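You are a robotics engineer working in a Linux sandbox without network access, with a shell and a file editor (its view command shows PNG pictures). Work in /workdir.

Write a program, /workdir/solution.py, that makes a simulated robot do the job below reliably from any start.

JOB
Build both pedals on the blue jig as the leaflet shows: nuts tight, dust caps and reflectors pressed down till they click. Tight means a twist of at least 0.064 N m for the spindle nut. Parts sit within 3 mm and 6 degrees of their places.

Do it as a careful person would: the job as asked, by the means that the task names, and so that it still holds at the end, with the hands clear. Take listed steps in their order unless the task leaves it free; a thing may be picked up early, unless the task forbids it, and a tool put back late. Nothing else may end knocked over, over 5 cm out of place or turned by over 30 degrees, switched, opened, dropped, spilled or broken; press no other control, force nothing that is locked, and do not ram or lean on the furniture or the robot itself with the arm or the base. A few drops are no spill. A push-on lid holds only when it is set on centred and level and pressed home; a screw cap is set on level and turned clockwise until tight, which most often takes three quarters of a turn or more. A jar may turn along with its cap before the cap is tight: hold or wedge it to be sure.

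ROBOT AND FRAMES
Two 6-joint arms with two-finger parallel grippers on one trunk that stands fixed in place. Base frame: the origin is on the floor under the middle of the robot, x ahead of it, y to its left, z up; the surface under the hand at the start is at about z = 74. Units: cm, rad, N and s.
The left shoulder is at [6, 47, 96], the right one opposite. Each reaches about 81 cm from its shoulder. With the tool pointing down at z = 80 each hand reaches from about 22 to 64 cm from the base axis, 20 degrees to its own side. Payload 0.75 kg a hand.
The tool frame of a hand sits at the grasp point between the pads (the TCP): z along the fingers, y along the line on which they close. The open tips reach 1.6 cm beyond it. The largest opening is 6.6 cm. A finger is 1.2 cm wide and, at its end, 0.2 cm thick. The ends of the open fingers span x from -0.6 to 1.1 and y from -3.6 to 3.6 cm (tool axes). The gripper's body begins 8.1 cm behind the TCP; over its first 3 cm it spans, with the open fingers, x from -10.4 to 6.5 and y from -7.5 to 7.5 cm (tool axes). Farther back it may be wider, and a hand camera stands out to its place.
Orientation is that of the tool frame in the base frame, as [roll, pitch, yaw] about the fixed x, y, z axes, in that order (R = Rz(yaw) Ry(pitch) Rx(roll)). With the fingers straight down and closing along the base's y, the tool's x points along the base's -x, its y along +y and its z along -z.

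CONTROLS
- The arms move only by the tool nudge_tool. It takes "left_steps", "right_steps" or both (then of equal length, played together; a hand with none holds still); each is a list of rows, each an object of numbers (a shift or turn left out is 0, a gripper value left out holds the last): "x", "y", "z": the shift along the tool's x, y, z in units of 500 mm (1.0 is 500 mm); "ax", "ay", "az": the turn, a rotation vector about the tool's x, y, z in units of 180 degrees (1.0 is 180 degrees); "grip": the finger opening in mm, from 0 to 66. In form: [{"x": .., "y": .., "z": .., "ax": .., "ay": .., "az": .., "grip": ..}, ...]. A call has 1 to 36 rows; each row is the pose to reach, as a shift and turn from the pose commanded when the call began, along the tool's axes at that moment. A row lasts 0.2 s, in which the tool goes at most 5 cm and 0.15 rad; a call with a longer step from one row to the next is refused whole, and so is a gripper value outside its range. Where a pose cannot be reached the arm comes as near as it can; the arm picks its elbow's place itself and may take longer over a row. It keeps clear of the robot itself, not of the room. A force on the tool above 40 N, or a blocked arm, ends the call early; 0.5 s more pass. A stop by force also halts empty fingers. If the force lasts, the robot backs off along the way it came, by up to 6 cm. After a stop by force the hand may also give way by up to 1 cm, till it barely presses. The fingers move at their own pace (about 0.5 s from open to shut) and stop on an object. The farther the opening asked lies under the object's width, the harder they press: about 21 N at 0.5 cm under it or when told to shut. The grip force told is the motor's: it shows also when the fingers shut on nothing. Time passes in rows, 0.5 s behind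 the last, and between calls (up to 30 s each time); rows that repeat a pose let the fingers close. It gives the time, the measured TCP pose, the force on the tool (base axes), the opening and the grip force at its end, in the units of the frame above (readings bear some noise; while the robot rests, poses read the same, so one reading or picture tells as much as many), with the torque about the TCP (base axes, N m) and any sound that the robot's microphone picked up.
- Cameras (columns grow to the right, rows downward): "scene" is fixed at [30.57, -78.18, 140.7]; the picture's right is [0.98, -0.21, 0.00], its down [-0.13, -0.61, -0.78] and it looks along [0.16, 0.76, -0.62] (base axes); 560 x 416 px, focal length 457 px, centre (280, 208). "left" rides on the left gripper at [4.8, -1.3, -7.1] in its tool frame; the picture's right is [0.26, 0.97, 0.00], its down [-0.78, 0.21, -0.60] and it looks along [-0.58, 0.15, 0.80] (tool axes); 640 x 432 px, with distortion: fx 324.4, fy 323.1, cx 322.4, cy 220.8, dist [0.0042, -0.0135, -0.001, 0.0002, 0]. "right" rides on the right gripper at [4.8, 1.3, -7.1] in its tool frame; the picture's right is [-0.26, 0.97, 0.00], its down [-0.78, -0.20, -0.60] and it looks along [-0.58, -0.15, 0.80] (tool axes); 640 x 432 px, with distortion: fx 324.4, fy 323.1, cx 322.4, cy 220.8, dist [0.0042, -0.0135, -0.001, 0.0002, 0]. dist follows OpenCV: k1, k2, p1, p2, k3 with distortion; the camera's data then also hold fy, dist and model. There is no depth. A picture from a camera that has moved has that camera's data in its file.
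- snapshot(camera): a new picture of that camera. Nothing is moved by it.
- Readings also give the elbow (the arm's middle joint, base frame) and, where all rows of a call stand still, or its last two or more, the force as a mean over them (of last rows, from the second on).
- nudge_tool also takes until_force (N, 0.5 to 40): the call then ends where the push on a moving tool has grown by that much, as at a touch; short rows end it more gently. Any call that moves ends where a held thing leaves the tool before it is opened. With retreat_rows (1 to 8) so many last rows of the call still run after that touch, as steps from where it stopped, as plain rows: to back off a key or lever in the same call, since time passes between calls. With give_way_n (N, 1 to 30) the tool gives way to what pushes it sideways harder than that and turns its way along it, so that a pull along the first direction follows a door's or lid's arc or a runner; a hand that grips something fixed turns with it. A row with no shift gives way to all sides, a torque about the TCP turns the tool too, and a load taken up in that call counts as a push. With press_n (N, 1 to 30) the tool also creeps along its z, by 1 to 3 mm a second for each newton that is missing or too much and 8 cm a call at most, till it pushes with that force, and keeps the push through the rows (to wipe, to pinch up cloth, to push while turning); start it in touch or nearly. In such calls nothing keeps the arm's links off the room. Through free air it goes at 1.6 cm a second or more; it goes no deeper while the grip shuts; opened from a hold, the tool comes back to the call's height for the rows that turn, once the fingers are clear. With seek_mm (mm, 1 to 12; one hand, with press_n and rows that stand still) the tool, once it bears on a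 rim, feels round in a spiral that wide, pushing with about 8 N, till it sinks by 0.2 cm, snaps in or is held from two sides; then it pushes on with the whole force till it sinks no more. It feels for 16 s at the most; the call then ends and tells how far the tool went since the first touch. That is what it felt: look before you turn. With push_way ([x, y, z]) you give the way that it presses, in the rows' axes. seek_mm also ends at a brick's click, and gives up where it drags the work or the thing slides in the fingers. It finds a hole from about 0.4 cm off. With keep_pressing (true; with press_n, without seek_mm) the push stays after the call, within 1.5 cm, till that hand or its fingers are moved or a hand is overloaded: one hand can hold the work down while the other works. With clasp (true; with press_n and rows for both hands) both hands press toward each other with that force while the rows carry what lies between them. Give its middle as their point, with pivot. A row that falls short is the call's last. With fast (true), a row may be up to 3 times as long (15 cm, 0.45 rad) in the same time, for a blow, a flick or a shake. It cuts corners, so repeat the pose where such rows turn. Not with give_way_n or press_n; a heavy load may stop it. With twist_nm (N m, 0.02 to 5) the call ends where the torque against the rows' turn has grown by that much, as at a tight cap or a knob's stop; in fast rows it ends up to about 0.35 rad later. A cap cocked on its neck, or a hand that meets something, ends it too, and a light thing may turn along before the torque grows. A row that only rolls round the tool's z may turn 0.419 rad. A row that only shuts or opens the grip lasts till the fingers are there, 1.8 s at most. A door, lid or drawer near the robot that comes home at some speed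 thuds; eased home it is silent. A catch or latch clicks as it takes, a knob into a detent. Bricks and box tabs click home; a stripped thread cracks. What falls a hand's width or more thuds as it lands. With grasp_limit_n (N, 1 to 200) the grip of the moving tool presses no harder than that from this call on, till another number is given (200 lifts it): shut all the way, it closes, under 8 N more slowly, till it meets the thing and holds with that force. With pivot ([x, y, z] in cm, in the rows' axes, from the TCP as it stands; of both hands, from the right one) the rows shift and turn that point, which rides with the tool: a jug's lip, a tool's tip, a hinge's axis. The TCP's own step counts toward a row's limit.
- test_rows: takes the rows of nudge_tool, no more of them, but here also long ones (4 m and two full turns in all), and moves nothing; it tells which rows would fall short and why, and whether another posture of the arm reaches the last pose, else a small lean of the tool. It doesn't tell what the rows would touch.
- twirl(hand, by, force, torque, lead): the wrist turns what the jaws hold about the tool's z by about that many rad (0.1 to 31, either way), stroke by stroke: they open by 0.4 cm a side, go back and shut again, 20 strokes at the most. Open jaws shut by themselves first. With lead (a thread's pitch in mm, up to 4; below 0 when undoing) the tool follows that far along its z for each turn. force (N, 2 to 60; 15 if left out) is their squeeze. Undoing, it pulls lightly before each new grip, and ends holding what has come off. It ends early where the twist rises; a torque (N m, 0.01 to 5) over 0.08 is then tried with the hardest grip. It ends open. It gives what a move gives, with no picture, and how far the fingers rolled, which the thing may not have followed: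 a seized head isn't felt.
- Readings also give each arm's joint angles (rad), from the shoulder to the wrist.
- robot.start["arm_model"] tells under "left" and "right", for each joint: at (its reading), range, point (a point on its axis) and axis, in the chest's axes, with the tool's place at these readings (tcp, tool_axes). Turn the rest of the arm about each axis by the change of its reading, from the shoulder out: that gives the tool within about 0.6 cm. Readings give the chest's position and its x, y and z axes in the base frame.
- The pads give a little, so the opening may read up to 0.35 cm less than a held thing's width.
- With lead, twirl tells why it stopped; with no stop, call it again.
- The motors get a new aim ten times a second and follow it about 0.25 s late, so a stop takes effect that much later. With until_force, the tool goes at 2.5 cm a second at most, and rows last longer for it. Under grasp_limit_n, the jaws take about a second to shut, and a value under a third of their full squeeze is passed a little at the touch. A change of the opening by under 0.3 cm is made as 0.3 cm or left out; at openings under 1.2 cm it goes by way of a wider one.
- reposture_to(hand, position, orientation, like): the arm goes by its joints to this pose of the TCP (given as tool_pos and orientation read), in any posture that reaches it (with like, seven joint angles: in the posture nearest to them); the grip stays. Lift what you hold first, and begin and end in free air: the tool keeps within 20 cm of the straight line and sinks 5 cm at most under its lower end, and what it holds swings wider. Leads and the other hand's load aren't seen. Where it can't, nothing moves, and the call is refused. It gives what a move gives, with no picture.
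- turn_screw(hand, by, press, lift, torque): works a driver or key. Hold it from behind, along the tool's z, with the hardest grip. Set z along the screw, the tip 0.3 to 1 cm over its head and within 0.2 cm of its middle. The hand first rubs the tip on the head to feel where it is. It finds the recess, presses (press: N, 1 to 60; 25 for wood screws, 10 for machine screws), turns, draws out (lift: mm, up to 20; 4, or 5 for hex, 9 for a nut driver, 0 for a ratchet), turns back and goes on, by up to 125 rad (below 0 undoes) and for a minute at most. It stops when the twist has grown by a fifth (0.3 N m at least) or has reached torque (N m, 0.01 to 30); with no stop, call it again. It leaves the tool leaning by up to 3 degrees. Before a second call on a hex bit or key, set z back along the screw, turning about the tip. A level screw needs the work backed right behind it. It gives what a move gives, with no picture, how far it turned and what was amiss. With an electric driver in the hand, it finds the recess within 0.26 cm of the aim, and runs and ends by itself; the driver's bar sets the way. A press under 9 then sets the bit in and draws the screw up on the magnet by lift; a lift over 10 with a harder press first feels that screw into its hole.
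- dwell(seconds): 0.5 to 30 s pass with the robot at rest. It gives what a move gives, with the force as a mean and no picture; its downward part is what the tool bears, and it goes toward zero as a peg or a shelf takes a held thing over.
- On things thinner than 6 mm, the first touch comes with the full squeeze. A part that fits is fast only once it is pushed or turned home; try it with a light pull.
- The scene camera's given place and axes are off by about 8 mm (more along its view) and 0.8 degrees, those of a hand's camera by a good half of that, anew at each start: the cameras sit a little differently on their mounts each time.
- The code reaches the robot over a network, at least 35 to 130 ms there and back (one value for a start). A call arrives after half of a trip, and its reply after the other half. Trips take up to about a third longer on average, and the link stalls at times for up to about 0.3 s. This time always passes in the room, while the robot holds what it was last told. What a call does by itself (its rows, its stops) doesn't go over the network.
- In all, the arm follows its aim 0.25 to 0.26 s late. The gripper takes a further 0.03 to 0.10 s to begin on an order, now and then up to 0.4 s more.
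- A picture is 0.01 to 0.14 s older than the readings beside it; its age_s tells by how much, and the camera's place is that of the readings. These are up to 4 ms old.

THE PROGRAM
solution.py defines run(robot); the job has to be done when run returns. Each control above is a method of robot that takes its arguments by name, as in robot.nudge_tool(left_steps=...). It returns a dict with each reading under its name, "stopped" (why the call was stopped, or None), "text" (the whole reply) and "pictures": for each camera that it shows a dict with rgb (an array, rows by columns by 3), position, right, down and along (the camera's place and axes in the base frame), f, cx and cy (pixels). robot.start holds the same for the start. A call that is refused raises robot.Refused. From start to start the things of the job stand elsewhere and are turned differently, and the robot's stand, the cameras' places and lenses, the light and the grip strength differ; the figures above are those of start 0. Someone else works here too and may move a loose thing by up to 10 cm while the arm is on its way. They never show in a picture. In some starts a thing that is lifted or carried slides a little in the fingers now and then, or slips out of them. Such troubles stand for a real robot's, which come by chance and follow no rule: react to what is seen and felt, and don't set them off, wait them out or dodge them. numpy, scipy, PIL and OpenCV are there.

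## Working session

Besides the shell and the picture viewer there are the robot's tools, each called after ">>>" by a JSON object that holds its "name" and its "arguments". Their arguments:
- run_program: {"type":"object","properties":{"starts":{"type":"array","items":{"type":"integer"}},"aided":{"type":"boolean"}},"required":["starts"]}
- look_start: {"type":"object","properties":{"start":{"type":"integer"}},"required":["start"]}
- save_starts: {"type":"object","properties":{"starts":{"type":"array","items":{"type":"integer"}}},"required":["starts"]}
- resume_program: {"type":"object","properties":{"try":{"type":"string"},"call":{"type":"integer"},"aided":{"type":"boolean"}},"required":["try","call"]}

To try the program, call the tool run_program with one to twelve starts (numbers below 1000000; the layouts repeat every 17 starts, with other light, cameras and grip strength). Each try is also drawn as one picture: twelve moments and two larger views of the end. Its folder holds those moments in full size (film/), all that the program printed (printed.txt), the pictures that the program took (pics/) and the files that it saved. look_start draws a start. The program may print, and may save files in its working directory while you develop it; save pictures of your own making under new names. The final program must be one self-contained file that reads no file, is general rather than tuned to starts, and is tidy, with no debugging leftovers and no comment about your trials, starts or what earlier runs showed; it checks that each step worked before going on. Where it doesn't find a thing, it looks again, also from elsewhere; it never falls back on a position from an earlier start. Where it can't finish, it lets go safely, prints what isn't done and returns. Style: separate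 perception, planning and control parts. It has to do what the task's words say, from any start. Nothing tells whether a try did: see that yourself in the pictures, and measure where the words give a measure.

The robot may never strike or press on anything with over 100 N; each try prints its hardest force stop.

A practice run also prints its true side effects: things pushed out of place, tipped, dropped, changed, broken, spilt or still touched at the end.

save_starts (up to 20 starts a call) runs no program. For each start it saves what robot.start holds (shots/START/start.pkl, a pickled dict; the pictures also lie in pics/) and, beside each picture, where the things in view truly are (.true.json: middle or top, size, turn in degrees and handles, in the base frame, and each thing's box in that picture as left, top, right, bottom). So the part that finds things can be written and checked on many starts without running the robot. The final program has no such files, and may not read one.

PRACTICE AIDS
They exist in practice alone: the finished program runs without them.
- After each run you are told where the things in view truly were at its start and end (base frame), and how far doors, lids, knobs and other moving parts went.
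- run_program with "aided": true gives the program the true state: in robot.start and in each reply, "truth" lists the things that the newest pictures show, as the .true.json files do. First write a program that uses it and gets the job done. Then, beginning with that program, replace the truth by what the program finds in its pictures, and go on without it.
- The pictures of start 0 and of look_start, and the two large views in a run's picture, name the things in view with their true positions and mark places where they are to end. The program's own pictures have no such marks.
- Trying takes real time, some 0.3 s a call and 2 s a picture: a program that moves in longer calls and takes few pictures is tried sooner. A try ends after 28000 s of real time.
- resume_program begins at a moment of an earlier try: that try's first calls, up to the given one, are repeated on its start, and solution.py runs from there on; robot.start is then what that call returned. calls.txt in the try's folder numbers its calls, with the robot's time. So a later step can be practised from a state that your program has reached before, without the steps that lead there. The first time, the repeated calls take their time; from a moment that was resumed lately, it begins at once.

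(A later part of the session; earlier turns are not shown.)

```bash
cd /workdir && cat src/p3_filter.py src/p4_view.py src/p5_hand.py
```

```text
# ======================================================================================
# Perception: the filter of poses
# ======================================================================================

class Belief:
    """The joint covariance of all uncertain poses and errors; each member owns some of its rows."""

    def __init__(self):
        self.cov = np.zeros((0, 0))
        self.members = []

    def add(self, member, sigmas):
        first = len(self.cov)
        self.cov = np.pad(self.cov, (0, len(sigmas)))
        rows = slice(first, len(self.cov))
        self.cov[rows, rows] = np.diag(np.square(sigmas))
        self.members.append(member)
        return rows

    def zero(self):
        return np.zeros(len(self.cov))

    def commit(self, delta, information):
        for member in self.members:
            member.correct(delta[member.rows])
        cov = np.linalg.solve(np.eye(len(delta)) + self.cov @ information, self.cov)
        self.cov = (cov + cov.T) / 2

    def observe(self, rows, errors, sigmas):
        """Takes in measurements: rows times the change of the belief should be errors."""
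        rows = np.atleast_2d(rows) / np.reshape(sigmas, (-1, 1))
        gain = np.linalg.solve(rows @ self.cov @ rows.T + np.eye(len(rows)), np.atleast_1d(errors) / sigmas)
        self.commit(self.cov @ rows.T @ gain, rows.T @ rows)


def spread(shift, angle):
    """Six standard deviations from a shift and a turn in degrees, each one number or three."""
    return np.concatenate([np.broadcast_to(shift, 3), np.broadcast_to(angle, 3) * DEG])


class Frame:
    """An uncertain pose in a parent frame, or in the base frame."""

    def __init__(self, belief, parent, local, sigmas):
        self.belief, self.parent, self.local = belief, parent, local
        self.rows = belief.add(self, sigmas)

    def corrected(self, delta):
        return pose(self.local[:3, 3] + delta[:3], turn(delta[3:]) @ self.local[:3, :3])

    def correct(self, delta):
        self.local = self.corrected(delta)

    def placed(self, delta):
        """The pose in the base frame under a change of the belief, and its twist per row."""
        above, jacobian = self.parent.placed(delta) if self.parent else (np.eye(4), np.zeros((6, len(delta))))
        result = above @ self.corrected(delta[self.rows])
        jacobian[:, self.rows] += twist_about(result[:3, 3], above[:3, :3])
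        return result, jacobian

    @property
    def pose(self):
        return self.parent.pose @ self.local if self.parent else self.local

    @property
    def position(self):
        return self.pose[:3, 3]

    @property
    def axis(self):
        return self.pose[:3, 2]

    def seen_from(self, other):
        """The pose in another frame, and its shift and turn there per row of the belief."""
        (own, jacobian), (above, carried) = self.placed(self.belief.zero()), other.placed(self.belief.zero())
        return inverse(above) @ own, np.linalg.solve(twist_about(own[:3, 3], above[:3, :3]), jacobian - carried)

    def doubt(self, other):
        """The standard deviations of the pose in another frame."""
        rows = self.seen_from(other)[1]
        return np.sqrt(np.maximum(np.sum(rows @ self.belief.cov * rows, axis=1), 0))

    def loosen(self, sigmas, about=None):
        """Adds doubt along the parent's axes, or along and about the axes of a pose in the base frame."""
        change = np.eye(6)
        if about is not None:
            about = inverse(self.parent.pose) @ about if self.parent else about
            change = twist_about(about[:3, 3] - self.local[:3, 3], about[:3, :3])
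        self.belief.cov[self.rows, self.rows] += change @ np.diag(np.square(sigmas)) @ change.T

    def reset(self, parent, local, sigmas):
        """Forgets what was known and starts from a new pose."""
        self.parent, self.local = parent, local
        self.belief.cov[self.rows] = 0
        self.belief.cov[:, self.rows] = 0
        self.loosen(sigmas)

    def attach(self, parent):
        """Keeps the pose and what is known of it, but moves with another parent from now on."""
        zero, cov = self.belief.zero(), self.belief.cov
        own, jacobian = self.placed(zero)
        above, carried = parent.placed(zero) if parent else (np.eye(4), 0)
        change = np.eye(len(zero))
        change[self.rows] = np.linalg.solve(twist_about(own[:3, 3], above[:3, :3]), jacobian - carried)
        self.belief.cov = change @ cov @ change.T
        self.parent, self.local = parent, inverse(above) @ own


class Thing(Frame):
    """A frame with a shape that the cameras can see."""

    def __init__(self, belief, name, shape, parent, local, sigmas):
        super().__init__(belief, parent, local, sigmas)
        self.name, self.shape = name, shape


# ======================================================================================
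# Perception: fitting the models to a picture
# ======================================================================================

class Outline:
    """Points along the edges that a thing should show, with the colour step expected across each."""

    def __init__(self, thing, points, normals, steps, creases):
        self.thing, self.points, self.normals, self.steps, self.creases = thing, points, normals, steps, creases
        self.targets = self.strengths = self.residuals = np.zeros(len(points))

    def support(self):
        """The share of the outline that the picture bears out."""
        weights = np.where(self.creases, 0.3, 1.0)
        found = np.minimum(2 * self.strengths, 1) * (np.abs(self.residuals) < 1.5)
        return float(weights @ found / (weights.sum() + 3))


class View:
    """One picture, the frame of the camera that took it and the things that may show in it."""

    def __init__(self, picture, camera, things):
        self.rgb, self.camera, self.things, self.belief = picture['rgb'], camera, things, camera.belief
        self.focal = np.array([picture['f'], picture.get('fy', picture['f'])])
        self.centre = np.array([picture['cx'], picture['cy']])
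        self.dist = np.array(picture.get('dist', np.zeros(5)), float)
        self.size = np.array(self.rgb.shape[1::-1])
        self.features = colour_features(self.rgb)
        self.slopes, self.fitted, self.count = {}, [], 0

    def _distort(self, flat):
        k1, k2, p1, p2, k3 = self.dist
        x, y = flat[..., 0], flat[..., 1]
        r2 = np.minimum(x * x + y * y, 2.5)
        tangent = np.stack([2 * p1 * x * y + p2 * (r2 + 2 * x * x), p1 * (r2 + 2 * y * y) + 2 * p2 * x * y], -1)
        return flat * (1 + r2 * (k1 + r2 * (k2 + r2 * k3)))[..., None] + tangent

    def project(self, local):
        """Pixels of points given in the camera's frame."""
        return self._distort(local[..., :2] / np.maximum(local[..., 2:], 0.5)) * self.focal + self.centre

    def rays(self, pixels):
        """Unit rays in the camera's frame through pixels."""
        seen = flat = (pixels - self.centre) / self.focal
        for _ in range(2):
            flat = flat + seen - self._distort(flat)
        return unit(np.concatenate([flat, np.ones_like(flat[..., :1])], -1))

    def pixels(self, points):
        """Pixels of points given in the base frame."""
        return self.project(apply(inverse(self.camera.pose), points))

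    def inside(self, pixels, margin=3):
        return np.all((pixels > margin) & (pixels < self.size - 1 - margin), axis=-1)

    def on_level(self, pixels, height):
        """Where the rays through pixels meet a level plane."""
        camera = self.camera.pose
        rays = self.rays(np.asarray(pixels, float)) @ camera[:3, :3].T
        return camera[:3, 3] + rays * ((height - camera[2, 3]) / np.minimum(rays[..., 2:], -1e-3))

    def cast(self, pixels, delta):
        """Depth, thing (-1 for none), solid, face and colour that the models show at pixels."""
        rays, camera = self.rays(pixels), self.camera.placed(delta)[0]
        depth, hits = np.full(len(rays), np.inf), np.full((4, len(rays)), -1)
        hits[3] = COLOUR_ID['table']
        for k, thing in enumerate(self.things):
            eye = inverse(thing.placed(delta)[0]) @ camera
            reach, solid, face = thing.shape.cast(eye[:3, 3], rays @ eye[:3, :3].T)
            nearer = reach < depth
            depth[nearer] = reach[nearer]
            hits[:, nearer] = np.stack([np.full(len(rays), k), solid, face, thing.shape.colours[solid]])[:, nearer]
        return (depth, *hits)

    def silhouette(self, solids, place, mask=None):
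        """A mask of the pixels that solids cover at a pose."""
        mask = np.zeros(self.rgb.shape[:2], np.uint8) if mask is None else mask
        local = inverse(self.camera.pose) @ place
        for points in solids:
            seen = apply(local, points)
            if seen[:, 2].max() > 1:
                corners = np.round(16 * self.project(seen).clip(-4000, 4000)).astype(np.int32)
                cv2.fillConvexPoly(mask, cv2.convexHull(corners), 1, shift=4)
        return mask

    def _edge_points(self, thing, camera, delta, spacing):
        """Evenly spaced points on a thing's edges within the picture, with their solids and normals."""
        shape, local = thing.shape, inverse(camera) @ thing.placed(delta)[0]
        edges = shape.visible_edges(inverse(local)[:3, 3])
        ends = shape.points[shape.ends[edges]]
        lengths = np.linalg.norm(np.diff(self.project(apply(local, ends)), axis=1)[:, 0], axis=1).clip(1e-6, 900)
        total = np.concatenate([[0], np.cumsum(lengths)])
        marks = np.arange(spacing / 2, total[-1], spacing)
        edge = np.searchsorted(total, marks) - 1
        share = ((marks - total[edge]) / lengths[edge])[:, None]
        points = ends[edge, 0] * (1 - share) + ends[edge, 1] * share
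        seen = apply(local, points)
        pixels = self.project(seen)
        tangents = unit(self.project(apply(local, points + 0.01 * unit(ends[edge, 1] - ends[edge, 0]))) - pixels)
        keep = self.inside(pixels) & (seen[:, 2] > 2)
        return [a[keep] for a in (points, pixels, tangents[:, ::-1] * [1, -1], np.linalg.norm(seen, axis=1),
                                  shape.owners[edges[edge]])]

    def outlines(self, things, delta, spacing=3.0):
        """The outlines of things as the camera should see them, without their hidden stretches."""
        camera = self.camera.placed(delta)[0]
        parts = [self._edge_points(thing, camera, delta, spacing) for thing in things]
        points, pixels, normals, depths, solids = map(np.concatenate, zip(*parts))
        owners = np.repeat([self.things.index(thing) for thing in things], [len(part[0]) for part in parts])
        probes = pixels + np.array([-0.5, 0.5, -1.6, 1.6])[:, None, None] * normals
        reach, thing, solid, face, colour = (a.reshape(4, -1) for a in self.cast(probes.reshape(-1, 2), delta))
        own = ((thing == owners) & (solid == solids) & (np.abs(reach - depths) < 0.03 * depths))[:2]
        covered = (reach[:2] < depths - 0.03 * depths).any(0)
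        crease = colour[2] == colour[3]
        broken = (np.abs(np.minimum(reach[0], 999) - np.minimum(reach[1], 999)) > 0.3) | (own.all(0) & (face[0] != face[1]))
        usable = own.any(0) & ~covered & (colour[:2] == colour[2:]).all(0)
        usable &= ~crease | (broken & np.isin(colour[2], CREASED))
        crease |= (colour[2:] == COLOUR_ID['shiny']).any(0)
        outward = np.where(own[0], 1.0, -1.0)[:, None]
        steps = np.where(crease[:, None], [0.2, 0, 0], (NOMINAL[colour[3]] - NOMINAL[colour[2]]) * outward)
        chosen = [(one, usable & (owners == self.things.index(one))) for one in things]
        return [Outline(one, points[k], (normals * outward)[k], steps[k], crease[k]) for one, k in chosen if k.sum() >= 5]

    def _slopes(self, scale):
        """Colour steps to the right and downward, blurred to a scale."""
        if scale not in self.slopes:
            blurred = cv2.GaussianBlur(self.features, (0, 0), scale) * (2.5 * math.hypot(scale, 1.2) / 8)
            self.slopes[scale] = [cv2.Sobel(blurred, -1, 1, 0), cv2.Sobel(blurred, -1, 0, 1)]
        return self.slopes[scale]

    def _response(self, outline, pixels, scale):
        """How well the colour steps at pixels (points by trials by 2) match those of the outline."""
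        where = np.ascontiguousarray(pixels, np.float32)
        right, down = (cv2.remap(s, where, None, cv2.INTER_LINEAR) for s in self._slopes(scale))
        normals, size = outline.normals[:, None, None].astype(np.float32), np.linalg.norm(outline.steps, axis=1)[:, None]
        across = right * normals[..., 0] + down * normals[..., 1]
        along = np.einsum('ijk,ik->ij', across, (outline.steps / size).astype(np.float32))
        along = np.where(outline.creases[:, None], np.linalg.norm(across, axis=2), np.maximum(along, 0))
        purity = along ** 2 / (np.sum(right ** 2 + down ** 2, axis=2) + 4e-4)
        return along, np.minimum(along / (0.6 * size), 1) * purity

    def _motion(self, outline, delta):
        """The outline's pixels, their change with a twist of the thing, and that twist per row."""
        (camera, carried), (place, jacobian) = self.camera.placed(delta), outline.thing.placed(delta)
        points = apply(place, outline.points)
        x, y, z = (local := apply(inverse(camera), points)).T
        slope = np.array([[1 / z, 0 * z, -x / z ** 2], [0 * z, 1 / z, -y / z ** 2]]).transpose(2, 0, 1)
        slope = slope * self.focal[:, None] @ camera[:3, :3].T
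        return self.project(local), np.concatenate([slope, np.cross(points[:, None], slope)], 2), jacobian - carried

    def _match(self, outline, delta, reach):
        """Looks along each normal for the nearest edge of the right colours."""
        pixels = self._motion(outline, delta)[0]
        offsets = np.arange(-reach - 1, reach + 1.1, 0.5)
        along, score = self._response(outline, pixels[:, None] + offsets[:, None] * outline.normals[:, None], 0.8)
        peaks = (along[:, 2:-2] >= along[:, 1:-3]) & (along[:, 2:-2] > along[:, 3:-1])
        best = np.argmax(score[:, 2:-2] * peaks * np.exp(-(offsets[2:-2] / reach) ** 2), axis=1) + 2
        rows = np.arange(len(best))
        before, peak, after = (along[rows, best + k] for k in (-2, 0, 2))
        fine = np.clip((before - after) / np.minimum(2 * (before - 2 * peak + after), -1e-6), -0.5, 0.5)
        outline.targets = np.sum(pixels * outline.normals, axis=1) + offsets[best] + fine
        outline.strengths = score[rows, best] * peaks[rows, best - 2]

    def _step(self, outlines, delta, tolerance):
        """One robust Gauss-Newton step; each outline may be a little wider or larger than its model."""
        information, pull = np.zeros_like(self.belief.cov), np.zeros_like(delta)
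        for outline in outlines:
            pixels, motion, twist = self._motion(outline, delta)
            outline.residuals = outline.targets - np.sum(pixels * outline.normals, axis=1)
            weights = outline.strengths * np.where(outline.creases, 0.4, 1) / (1 + (outline.residuals / tolerance) ** 2) ** 2
            weights = weights / (0.6 ** 2 * (1 + weights.sum() / 40))
            growth = np.sum((pixels - pixels.mean(0)) * outline.normals, axis=1) * 0.025 / outline.thing.shape.radius
            rows = np.column_stack([np.einsum('ij,ijk->ik', outline.normals, motion), outline.residuals,
                                    np.full(len(weights), 0.4), growth])
            sums = rows.T @ (rows * weights[:, None])
            sums = sums[:7, :7] - sums[:7, 7:] @ np.linalg.solve(sums[7:, 7:] + np.eye(2), sums[7:, :7])
            information += twist.T @ sums[:6, :6] @ twist
            pull += twist.T @ sums[:6, 6]
        cov = self.belief.cov
        return np.linalg.solve(np.eye(len(delta)) + cov @ information, cov @ (pull + information @ delta)), information

    def _search(self, outlines, rng):
        """Tries many poses that the belief allows, from coarse to fine, and returns the best."""
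        zero = self.belief.zero()
        values, vectors = np.linalg.eigh(self.belief.cov)
        root = vectors * np.sqrt(np.maximum(values, 0))
        every = max(1, sum(len(o.points) for o in outlines) // 200)
        few = [Outline(o.thing, *(a[::every] for a in (o.points, o.normals, o.steps, o.creases))) for o in outlines]
        starts, motions = zip(*[(p, m @ (t @ root)) for p, m, t in (self._motion(o, zero) for o in few)])
        stacked = np.concatenate(motions).reshape(-1, len(zero))
        _, sizes, modes = np.linalg.svd(stacked / math.sqrt(len(stacked) / 2), full_matrices=False)
        modes, sizes = modes[:7], sizes[:7]
        best, width = np.zeros((1, len(sizes))), 1.4 * sizes[0]
        while width > 1.5:
            scale = float(2 ** np.clip(round(math.log2(width / 4)), 0, 3))
            trials = best[rng.integers(len(best), size=700)]
            trials[1:] += rng.normal(size=(699, len(sizes))) * np.minimum(width / np.maximum(sizes, 1e-6), 1.2)
            score = -0.003 * np.sum(trials ** 2, axis=1) * sum(len(o.points) for o in few)
            for outline, start, motion in zip(few, starts, motions):
                pixels = start[:, None] + (motion @ modes.T @ trials.T).transpose(0, 2, 1)
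                score += np.where(outline.creases, 0.3, 1) @ self._response(outline, pixels, scale)[1]
            best, width = trials[np.argsort(-score)[:8]], width / 2.2
        return root @ modes.T @ best[0]

    def match(self, things, seed=0):
        """How well things can be made to fit, with that change of the belief and its information."""
        delta, information = self.belief.zero(), np.zeros_like(self.belief.cov)
        outlines = self.outlines(things, delta) if things else []
        if outlines:
            delta = self._search(outlines, np.random.default_rng(seed))
            for passes in (((7, 4.0), (5, 2.5)), ((4, 1.8), (3, 1.3), (2, 1.0))):
                outlines = self.outlines(things, delta)
                for reach, tolerance in passes:
                    for outline in outlines:
                        self._match(outline, delta, reach)
                    for _ in range(2):
                        delta, information = self._step(outlines, delta, tolerance)
        counts = [len(outline.points) for outline in outlines]
        self.fitted, self.count = outlines, sum(counts)
        return np.dot(counts, [outline.support() for outline in outlines]) / max(self.count, 1), delta, information

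    def fit(self, things, least=0.45):
        """Fits things together and, if the picture bears them out, takes the fit into the belief."""
        support, delta, information = self.match(things)
        if support >= least:
            self.belief.commit(delta, information)
        return support

    def track(self, thing, doubts, about=None, least=0.45):
        """Fits a thing that may have moved, allowing for the least of some doubts that gives a good fit."""
        before, best = self.belief.cov, (-np.inf,)
        for k, doubt in enumerate(doubts):
            self.belief.cov = before.copy()
            thing.loosen(doubt, about)
            support, delta, information = self.match([thing])
            if support - 0.05 * k > best[0]:
                best = support - 0.05 * k, support, delta, information, self.belief.cov
            if support > 0.72:
                break
        _, support, delta, information, cov = best
        self.belief.cov = cov if support >= least else before
        if support >= least:
            self.belief.commit(delta, information)
        return support

    def likeness(self, thing, delta):
        """How well the light and shade within a thing agree with its model, lit from above."""
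        place = self.camera.pose @ inverse(self.camera.placed(delta)[0]) @ thing.placed(delta)[0]
        pixels = np.argwhere(cv2.erode(self.silhouette(thing.shape.solids, place), np.ones((3, 3), np.uint8)))
        pixels = pixels[::len(pixels) // 600 + 1]
        _, owner, solid, face, colour = self.cast(pixels[:, ::-1].astype(float), delta)
        own = owner == self.things.index(thing)
        if own.sum() < 20:
            return 0.0
        upward = np.array([thing.shape.planes[s][f, :3] for s, f in zip(solid[own], face[own])]) @ place[2, :3]
        errors = self.features[(*pixels[own].T, 0)] - NOMINAL[colour[own], 0] - 0.17 * upward
        return math.exp(-np.mean(np.abs(errors - np.median(errors))) / 0.07)


# ======================================================================================
# Perception: where the hands truly are
# ======================================================================================

class Kinematics:
    """An arm's joints and its tool pose, from the shoulder. side is 1 on the left and -1 on the right."""

    UPPER, FORE, HAND = np.array([5.955, 0, 30]), 30.0, 19.973
    LOW = np.array([-2.9, -1.75, 0.42, -2.95, 0.1, -2.98])
    HIGH = np.array([2.9, 1.19, 3.0, 2.95, 2.12, 2.98])

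    def __init__(self, side):
        self.sign = -side

    def forward(self, q):
        """The tool's pose, and a point on each joint's axis with that axis."""
        waist = rz(self.sign * q[0])
        elbow = waist @ ry(q[1]) @ self.UPPER
        forearm = waist @ ry(q[1] + q[2])
        wrist = elbow + self.FORE * forearm[:, 2]
        rolled = forearm @ rz(self.sign * q[3])
        axes = rolled @ ry(q[4]) @ rz(self.sign * q[5])
        points = np.array([0 * EZ, 0 * EZ, elbow, wrist, wrist, wrist])
        lines = np.array([self.sign * EZ, waist[:, 1], waist[:, 1], self.sign * forearm[:, 2], rolled[:, 1],
                          self.sign * axes[:, 2]])
        return pose(wrist + self.HAND * axes[:, 2], axes), points, lines

    def jacobian(self, q, offset=(0, 0, 0)):
        """Shift and turn per joint of a point that rides on the tool."""
        tool, points, lines = self.forward(q)
        return np.vstack([np.cross(lines, apply(tool, offset) - points).T, lines.T])

    def solve(self, tool):
        """The joint angles, elbow up, that bring the tool to a pose, or to each of many, or stretch the arm toward it."""
        x, y, z = np.moveaxis(tool[..., :3, 3] - self.HAND * tool[..., :3, 2], -1, 0)
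        upper, crank = math.hypot(*self.UPPER), math.atan2(self.UPPER[0], self.UPPER[2])
        bend = np.arccos(np.clip((x * x + y * y + z * z - upper ** 2 - self.FORE ** 2) / (2 * upper * self.FORE), -1, 1))
        waist = np.arctan2(y, x)
        lean = np.arctan2(np.hypot(x, y), z) - np.arctan2(self.FORE * np.sin(bend), upper + self.FORE * np.cos(bend))
        (cw, cp), (sw, sp) = np.cos([waist, lean + bend]), np.sin([waist, lean + bend])
        forearm = np.array([[cw * cp, sw * cp, -sp], [-sw, cw, 0 * cw], [cw * sp, sw * sp, cp]])
        m = np.einsum('ij...,...jk->ik...', forearm, tool[..., :3, :3])
        return np.stack([self.sign * waist, lean - crank, bend + crank, self.sign * np.arctan2(m[1, 2], m[0, 2]),
                         np.arccos(np.clip(m[2, 2], -1, 1)), self.sign * np.arctan2(m[2, 1], -m[2, 0])], -1)

    def allows(self, q):
        return np.all((q > self.LOW) & (q < self.HIGH), axis=-1)


class Links:
    """The joints' readings with their unknown offsets, as a frame of the belief."""

    def __init__(self, base, kinematics):
        self.base, self.kinematics = base, kinematics
        self.reading, self.offsets = np.zeros(6), np.zeros(6)
        self.rows = base.belief.add(self, np.array([0.8, 0.8, 0.8, 2.0, 1.5, 4.0]) * DEG)

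    def correct(self, delta):
        self.offsets = self.offsets + delta

    def placed(self, delta):
        above, jacobian = self.base.placed(delta)
        tool, points, lines = self.kinematics.forward(self.reading + self.offsets + delta[self.rows])
        lines = lines @ above[:3, :3].T
        jacobian[:, self.rows] = np.vstack([np.cross(apply(above, points), lines).T, lines.T])
        return above @ tool, jacobian

    @property
    def pose(self):
        return self.base.pose @ self.kinematics.forward(self.reading + self.offsets)[0]


def camera_pose(picture):
    axes = np.column_stack([picture['right'], picture['down'], picture['along']])
    return pose(picture['position'], Rotation.from_matrix(axes).as_matrix())


class Hand:
    """The true tool, fingers and camera of one arm, as the readings and the pictures tell them."""

    SLACK = spread(0.05, 0.12)

    def __init__(self, belief, name, start):
        self.name, self.side = name, 1 if name == 'left' else -1
        self.kinematics = Kinematics(self.side)
        self.shoulder = np.array(start['arm_model'][name]['point'][1]) + start['chest position']
        self.links = Links(Frame(belief, None, pose(self.shoulder), spread(0.4, 0.4)), self.kinematics)
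        self.flange = Frame(belief, self.links, pose(), spread(0.1, 0.2))
        self.tool = Frame(belief, self.flange, pose(), self.SLACK)
        self.mount = inverse(self._reading(start)) @ camera_pose(start['pictures'][name])
        self.camera = Frame(belief, self.tool, self.mount, spread(0.4, 0.4))
        self.fingers = [Thing(belief, 'finger', finger_shape(s), self.tool, pose(), spread(0, 0)) for s in (-1, 1)]
        self.read_pose = self.latest = self._reading(start)
        self.gap, self.squeeze, self.force, self.torque = 0.0, 0.0, np.zeros(3), np.zeros(3)
        self.read(start)

    def _reading(self, reply):
        return pose(reply[self.name + '_tool_pos'], Rotation.from_euler('xyz', reply[self.name + '_orientation']).as_matrix())

    def read(self, reply):
        self.gap, self.squeeze = reply[self.name + '_finger_gap'], reply[self.name + '_gripper_force']
        self.force, self.torque = (np.array(reply[self.name + key], float) for key in ('_ft_force', '_torque'))
        for finger, s in zip(self.fingers, (-1, 1)):
            finger.reset(self.tool, pose(EY * s * self.gap / 2), spread([0, 0.02, 0], 0))
        self.latest = self._reading(reply)
        self.moved_to(self.latest)

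    def moved_to(self, reading):
        """Takes a new reading; what the last pictures told about the slack fades with the way gone."""
        way = np.linalg.norm(reading[:3, 3] - self.read_pose[:3, 3]) / 25 + 0.002
        way += np.linalg.norm(turn_vector(reading[:3, :3] @ self.read_pose[:3, :3].T))
        keep, tool = math.exp(-way), self.tool
        tool.local = pose(keep * tool.local[:3, 3], turn(keep * turn_vector(tool.local[:3, :3])))
        tool.belief.cov[tool.rows] *= keep
        tool.belief.cov[:, tool.rows] *= keep
        tool.loosen(self.SLACK * math.sqrt(1 - keep ** 2))
        self.read_pose = reading
        self.links.reading = self.kinematics.solve(shifted(reading, -self.shoulder))

    @property
    def joints(self):
        return self.links.reading

    def joints_for(self, tool):
        """The readings at which the true tool has a pose."""
        local = inverse(self.links.base.pose) @ tool @ inverse(self.flange.local @ self.tool.local)
        return self.kinematics.solve(local) - self.links.offsets

    def tool_at(self, joints):
        local = self.kinematics.forward(joints + self.links.offsets)[0]
        return self.links.base.pose @ local @ self.flange.local @ self.tool.local

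    def reaches(self, tool):
        return self.kinematics.allows(self.joints_for(tool))
```

```bash
cd /workdir && cat src/p6_scene.py
```

```text
# ======================================================================================
# Perception: finding the things
# ======================================================================================

PALETTE = ('table', 'wood', 'jig', 'green', 'orange', 'black', 'white')
TELLTALE = {'body': 'green', 'cap': 'black', 'seal': 'black', 'reflector': 'orange'}
TABLE_AREA = np.array([[18.0, -61.0], [92.0, 61.0]])


class Mishap(Exception):
    """A step went wrong; the text says how."""


def grown(mask, pixels):
    return cv2.dilate(mask.astype(np.uint8), np.ones((2 * pixels + 1,) * 2, np.uint8)) > 0


def on_table(points):
    return np.all((points[..., :2] > TABLE_AREA[0]) & (points[..., :2] < TABLE_AREA[1]), axis=-1)


class HandView(View):
    """A picture by a hand's camera, with the colour class of each pixel and what the fingers leave free."""

    def __init__(self, picture, hand, things):
        super().__init__(picture, hand.camera, things + hand.fingers)
        self.hand, self.reading = hand, camera_pose(picture) @ inverse(hand.mount)
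        self.recall()
        self.fit(hand.fingers)

    def recall(self, things=None):
        """Puts the hand back, in the belief, to where it took this picture, and takes up things found since."""
        self.hand.moved_to(self.reading)
        if things is not None:
            self.things = things + self.hand.fingers
        return self

    def free(self):
        covered = sum(self.silhouette(finger.shape.solids, finger.pose) for finger in self.hand.fingers)
        return ~grown(covered, 8)

    def classes(self):
        """Each pixel's place in the palette; the table tells the light's colour."""
        smooth = cv2.GaussianBlur(self.features, (0, 0), 0.8)
        table = self.free & (np.abs(smooth - NOMINAL[COLOUR_ID['table']]) < [0.45, 0.12, 0.17]).all(2)
        if table.mean() > 0.03:
            smooth -= (np.median(smooth[table], axis=0) - NOMINAL[COLOUR_ID['table']]) * [1, 0.6, 0.6]
        errors = [np.square(smooth - NOMINAL[COLOUR_ID[name]]) @ np.float32([0.3, 1, 1]) for name in PALETTE]
        return np.argmin(errors, axis=0)

    def coloured(self, name):
        return self.free & (self.classes == PALETTE.index(name))

    def strange(self, kind):
        """The pixels that no known thing explains and that may show a part of a kind, and all it may show in."""
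        known = np.zeros(self.free.shape, np.uint8)
        for thing in self.things:
            self.silhouette(thing.shape.solids[thing.name == 'tray':], thing.pose, known)
        unknown = self.free & ~grown(known, 3)
        if kind in TELLTALE:
            return unknown & self.coloured(TELLTALE[kind]), unknown
        contrast = cv2.GaussianBlur(self.features - colour_features(cv2.medianBlur(self.rgb, 51)), (0, 0), 0.8)
        return unknown & (np.linalg.norm(contrast, axis=2) > 0.13), unknown


def best_patch(views, colour, level, patch, rim, yaws, allowed=lambda places: True):
    """The pose on the table at which a patch of a colour, with other colours in a rim round it, fits the views best.
    Patch and rim are rectangles given by two corners."""
    cell = 0.5
    grid = np.stack(np.meshgrid(*(np.arange(low, high, cell) for low, high in TABLE_AREA.T), [level], indexing='ij'), -1)[:, :, 0]
    votes, seen = np.zeros(grid.shape[:2]), np.zeros(grid.shape[:2])
    for view in views:
        pixels = view.recall().pixels(grid).astype(np.float32)
        visible, coloured = (cv2.remap(mask.astype(np.uint8), pixels, None, cv2.INTER_NEAREST)
                             for mask in (view.free, view.coloured(colour)))
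        votes, seen = votes + 2.0 * coloured - visible, seen + visible
    span = np.arange(-50, 51) * cell
    best = (-np.inf, None)
    for yaw in yaws:
        local = np.stack(np.meshgrid(span, span, indexing='ij'), -1) @ rz(yaw)[:2, :2]
        inner, outer = (np.all((local > corners[0]) & (local < corners[1]), axis=2) for corners in (patch, rim))
        score = cv2.filter2D(votes / (seen + 0.5), -1, 2.0 * inner - outer, borderType=cv2.BORDER_CONSTANT)
        place = np.unravel_index(np.argmax(np.where(allowed(grid), score, -np.inf)), score.shape)
        best = max(best, (score[place] / outer.sum(), pose(grid[place], rz(yaw))), key=lambda pair: pair[0])
    return best


class Part(Thing):
    """A part of a pedal. Its state is 'lost', 'free', 'held' or 'built'; a held one has a holder and a grasp."""

    def __init__(self, belief, kind):
        super().__init__(belief, kind, SHAPES[kind], None, pose(), spread(0, 0))
        self.state, self.holder, self.grasp = 'lost', None, None

    @property
    def centre(self):
        return apply(self.pose, self.shape.middle)

    def lose(self):
        self.attach(None)
        self.state, self.holder = 'lost', None


class Pedal:
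    """One socket of the jig. A spindle rocks in it under a push, so all that is built rides on a frame that may sway."""

    def __init__(self, jig, side):
        self.side, self.body = side, None
        self.seat = Frame(jig.belief, jig, pose((0, side * SOCKET_Y, SOCKET_FLOOR)), spread(0.03, [0.4, 0.4, 0]))
        self.sway = Frame(jig.belief, self.seat, pose(), spread(0, 0))

    def rock(self, degrees):
        """Expects the spindle upright, give or take an angle."""
        self.sway.reset(self.seat, pose(), spread([degrees / 60, degrees / 60, degrees / 30], [degrees, degrees, 0]))

    @property
    def yaw(self):
        """The body's turn against the jig's own axes; in line with the jig it is a quarter turn."""
        return math.atan2(self.body.local[1, 0], self.body.local[0, 0])


class Scene:
    """The hands, the fixed things and the parts, as far as they are known."""

    def __init__(self, robot):
        self.robot, self.belief = robot, Belief()
        self.hands = [Hand(self.belief, name, robot.start) for name in ('left', 'right')]
        self.jig = Thing(self.belief, 'jig', jig_shape(), None, pose(), spread(0, 0))
        self.leaflet = Thing(self.belief, 'leaflet', leaflet_shape(), None, pose(), spread(0, 0))
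        self.trays = {side: Thing(self.belief, 'tray', tray_shape(side), None, pose(), spread(0, 0)) for side in (1, -1)}
        self.kits = {side: [Part(self.belief, name.strip(' 12')) for name in (*TRAY_PLACES, 'body', 'cap')] for side in (1, -1)}
        self.parts = self.kits[1] + self.kits[-1]
        self.pedals = {side: Pedal(self.jig, side) for side in (1, -1)}
        self.fixed = []

    @property
    def floor(self):
        """The height over which only known things stand."""
        return TABLE if self.fixed else TABLE + 16

    @property
    def things(self):
        return self.fixed + [part for part in self.parts if part.state != 'lost']

    def view(self, hand):
        return HandView(self.robot.snapshot(camera=hand.name)['pictures'][hand.name], hand, self.things)

    @contextlib.contextmanager
    def recalling(self):
        """Lets older views be used, and afterwards puts the hands back where they are."""
        yield
        for hand in self.hands:
            hand.moved_to(hand.latest)

    def group(self, base):
        """A fixed thing with the parts that stand in it."""
        def root(frame):
            return root(frame.parent) if frame.parent else frame
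        return [thing for thing in self.things if root(thing) is base]

    def anchor(self, view, skip=()):
        """Fits the jig and the trays with what they hold, which also tells where the hand is."""
        supports = [(view.fit([thing for thing in self.group(base) if thing not in skip]), view.count)
                    for base in (self.jig, *self.trays.values())]
        return sum(support * count for support, count in supports) / (sum(count for _, count in supports) + 1)

    def lay_out(self, views):
        """Finds the jig, the trays with their parts and the leaflet in views from above; tells whether it did."""
        rough = spread([1.0, 1.0, 0.01], [0.01, 0.01, 3])
        score, place = best_patch(views, 'jig', TABLE + JIG_TOP, ((-1.8, -9.2), (1.8, 9.2)), ((-4, -12), (4, 12)),
                                  np.arange(-88, 90, 4) * DEG)
        self.jig.reset(None, shifted(place, -JIG_TOP * EZ), rough)
        for side, tray in self.trays.items():
            found, place = best_patch(views, 'wood', TABLE + TRAY_HEIGHT, ((-11.5, -12.5), (11.5, 12.5)), ((-14, -15), (14, 15)),
                                      np.arange(-45, 46, 3) * DEG, lambda at: side * (at[..., 1] - self.jig.position[1]) > 5)
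            tray.reset(None, place @ pose(-tray.shape.centres[0] * [1, 1, 0]), rough)
            score = min(score, found)
            for part, at in zip(self.kits[side], TRAY_PLACES.values()):
                yaw = {'nut': 30, 'reflector': 90}.get(part.name, 0) * DEG
                part.reset(tray, pose(np.multiply(at, [1, side, 1]), rz(yaw)), spread([0.06, 0.06, 0.02], [0.5, 0.5, 2]))
                part.state = 'free'
        if score < 0.15:
            return False
        self.fixed = [self.jig, *self.trays.values()]
        views = sorted(views, key=lambda view: -np.sum(view.coloured('wood')) - 4 * np.sum(view.coloured('jig')))
        supports = [self.anchor(view.recall(self.things)) for view in views]
        _, place = best_patch(views, 'white', TABLE, ((0, -21), (5, 21)), ((-3, -23), (5, 23)), np.arange(-30, 31, 3) * DEG,
                              lambda at: at[..., 0] > self.jig.position[0] + 5)
        self.leaflet.reset(None, place, rough)
        self.fixed.append(self.leaflet)
        for view in views:
            view.recall(self.things).fit([self.leaflet])
        return np.median(supports) > 0.5

    def level_at(self, points):
        """The height of the table, tray or jig under each point."""
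        levels = np.full(len(points), TABLE)
        for thing, solid in ((self.trays[1], 0), (self.trays[-1], 0), (self.jig, 0), (self.jig, 1)):
            corners, local = thing.shape.solids[solid], apply(inverse(thing.pose), points)
            over = np.all((local > corners.min(0))[:, :2] & (local < corners.max(0))[:, :2], axis=1)
            levels[over] = thing.position[2] + corners[:, 2].max()
        return levels

    def _guesses(self, view, part, blob, unknown):
        """Resting poses of a part whose silhouettes cover a blob, each with its overlap."""
        def middle(mask):
            moments = cv2.moments(mask.astype(np.uint8), True)
            return np.array([moments['m10'], moments['m01']]) / max(moments['m00'], 1)

        shape, pixel, area, guesses = part.shape, middle(blob), blob.sum(), []
        for (name, (axes, height)), rise in itertools.product(RESTS[part.name].items(), (0, 0.5, TRAY_HEIGHT, JIG_TOP)):
            centre = view.on_level(pixel, TABLE + rise + height + (axes @ shape.middle)[2])
            around = centre + 0.3 * shape.radius * np.array([0 * EX, EX, -EX, EY, -EY])
            if not on_table(centre) or np.abs(self.level_at(around) - TABLE - rise).min() > 0.2:
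                continue
            lying = abs(axes[2, 2]) < 0.5
            for yaw in np.arange(0, 360 if lying else {'body': 180, 'nut': 60}.get(part.name, 1), 15) * DEG:
                place = pose(centre - rz(yaw) @ axes @ shape.middle, rz(yaw) @ axes)
                covered = view.silhouette(shape.solids, place) & unknown
                if 0.3 * area < covered.sum() < 3 * area:
                    place = shifted(place, centre - view.on_level(middle(covered), centre[2]))
                    whole = view.silhouette(shape.solids, place)
                    shared = np.sum(whole & blob)
                    overlap = shared / (np.sum(whole & unknown) + area - shared)
                    guesses.append((overlap * min(1, 1.5 * shared / max(whole.sum(), 1)), name, place))
        return sorted(guesses, key=lambda guess: -guess[0])

    def spot(self, part, views, near=None, within=np.inf):
        """Looks for a loose part among what the views leave unexplained; tells whether it was found."""
        last, known, part.state, blobs = part.pose, part.state == 'free', 'lost', []
        for view in views:
            mask, unknown = view.recall(self.things).strange(part.name)
            count, labels, sizes, centres = cv2.connectedComponentsWithStats(grown(mask, 2).astype(np.uint8))
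            for k in range(1, count):
                at = view.on_level(centres[k], TABLE + 1)
                size = sizes[k, 2:4].max() * np.linalg.norm(at - view.camera.position) / view.focal[0] / part.shape.radius
                if 0.9 < size < 6 and (near is None or np.linalg.norm((at - near)[:2]) < within):
                    guesses = self._guesses(view, part, mask & (labels == k), unknown)
                    blobs += [(guesses, view)] if guesses and guesses[0][0] > 0.3 else []
        tries = sorted(blobs, key=lambda blob: -blob[0][0][0])[:6] or [([], views[0])] * known
        for guesses, view in tries:
            places = [last] * known
            for rest in RESTS[part.name]:
                places += [place for _, name, place in guesses if name == rest][:3]
            if self._place(part, view.recall(self.things + [part]), places):
                for other in views:
                    if other is not view:
                        other.recall(self.things).fit([part])
                return True
        part.reset(None, last, spread(0, 0))
        return False

    @staticmethod
    def _place(part, view, places):
        """Takes the best fitting of some poses for a part, level or leaning; tells whether one fits."""
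        def score(place, doubt):
            part.reset(None, place, doubt)
            support, delta, _ = view.match([part])
            return support + 0.6 * view.likeness(part, delta)

        level, leaning = spread([0.4, 0.4, 0.04], [1, 1, 8]), spread([0.5, 0.5, 0.4], 12)
        options = sorted(((score(place, level), place, level) for place in places), key=lambda option: -option[0])
        options += [(score(place, leaning) - 0.07, place, leaning) for _, place, _ in options[:3]]
        part.reset(None, *max(options, key=lambda option: option[0])[1:])
        if view.fit([part], 0.58) >= 0.58:
            part.state = 'free'
        return part.state == 'free'

    def check_loose(self, view, skip):
        """Gives up the places of loose parts that should show in a view and don't: they have been moved."""
        for part in self.parts:
            if part.state == 'free' and part.parent is None and part is not skip and part.name in TELLTALE:
                if view.fit([part]) < 0.3 and view.count > 45:
                    part.lose()
```

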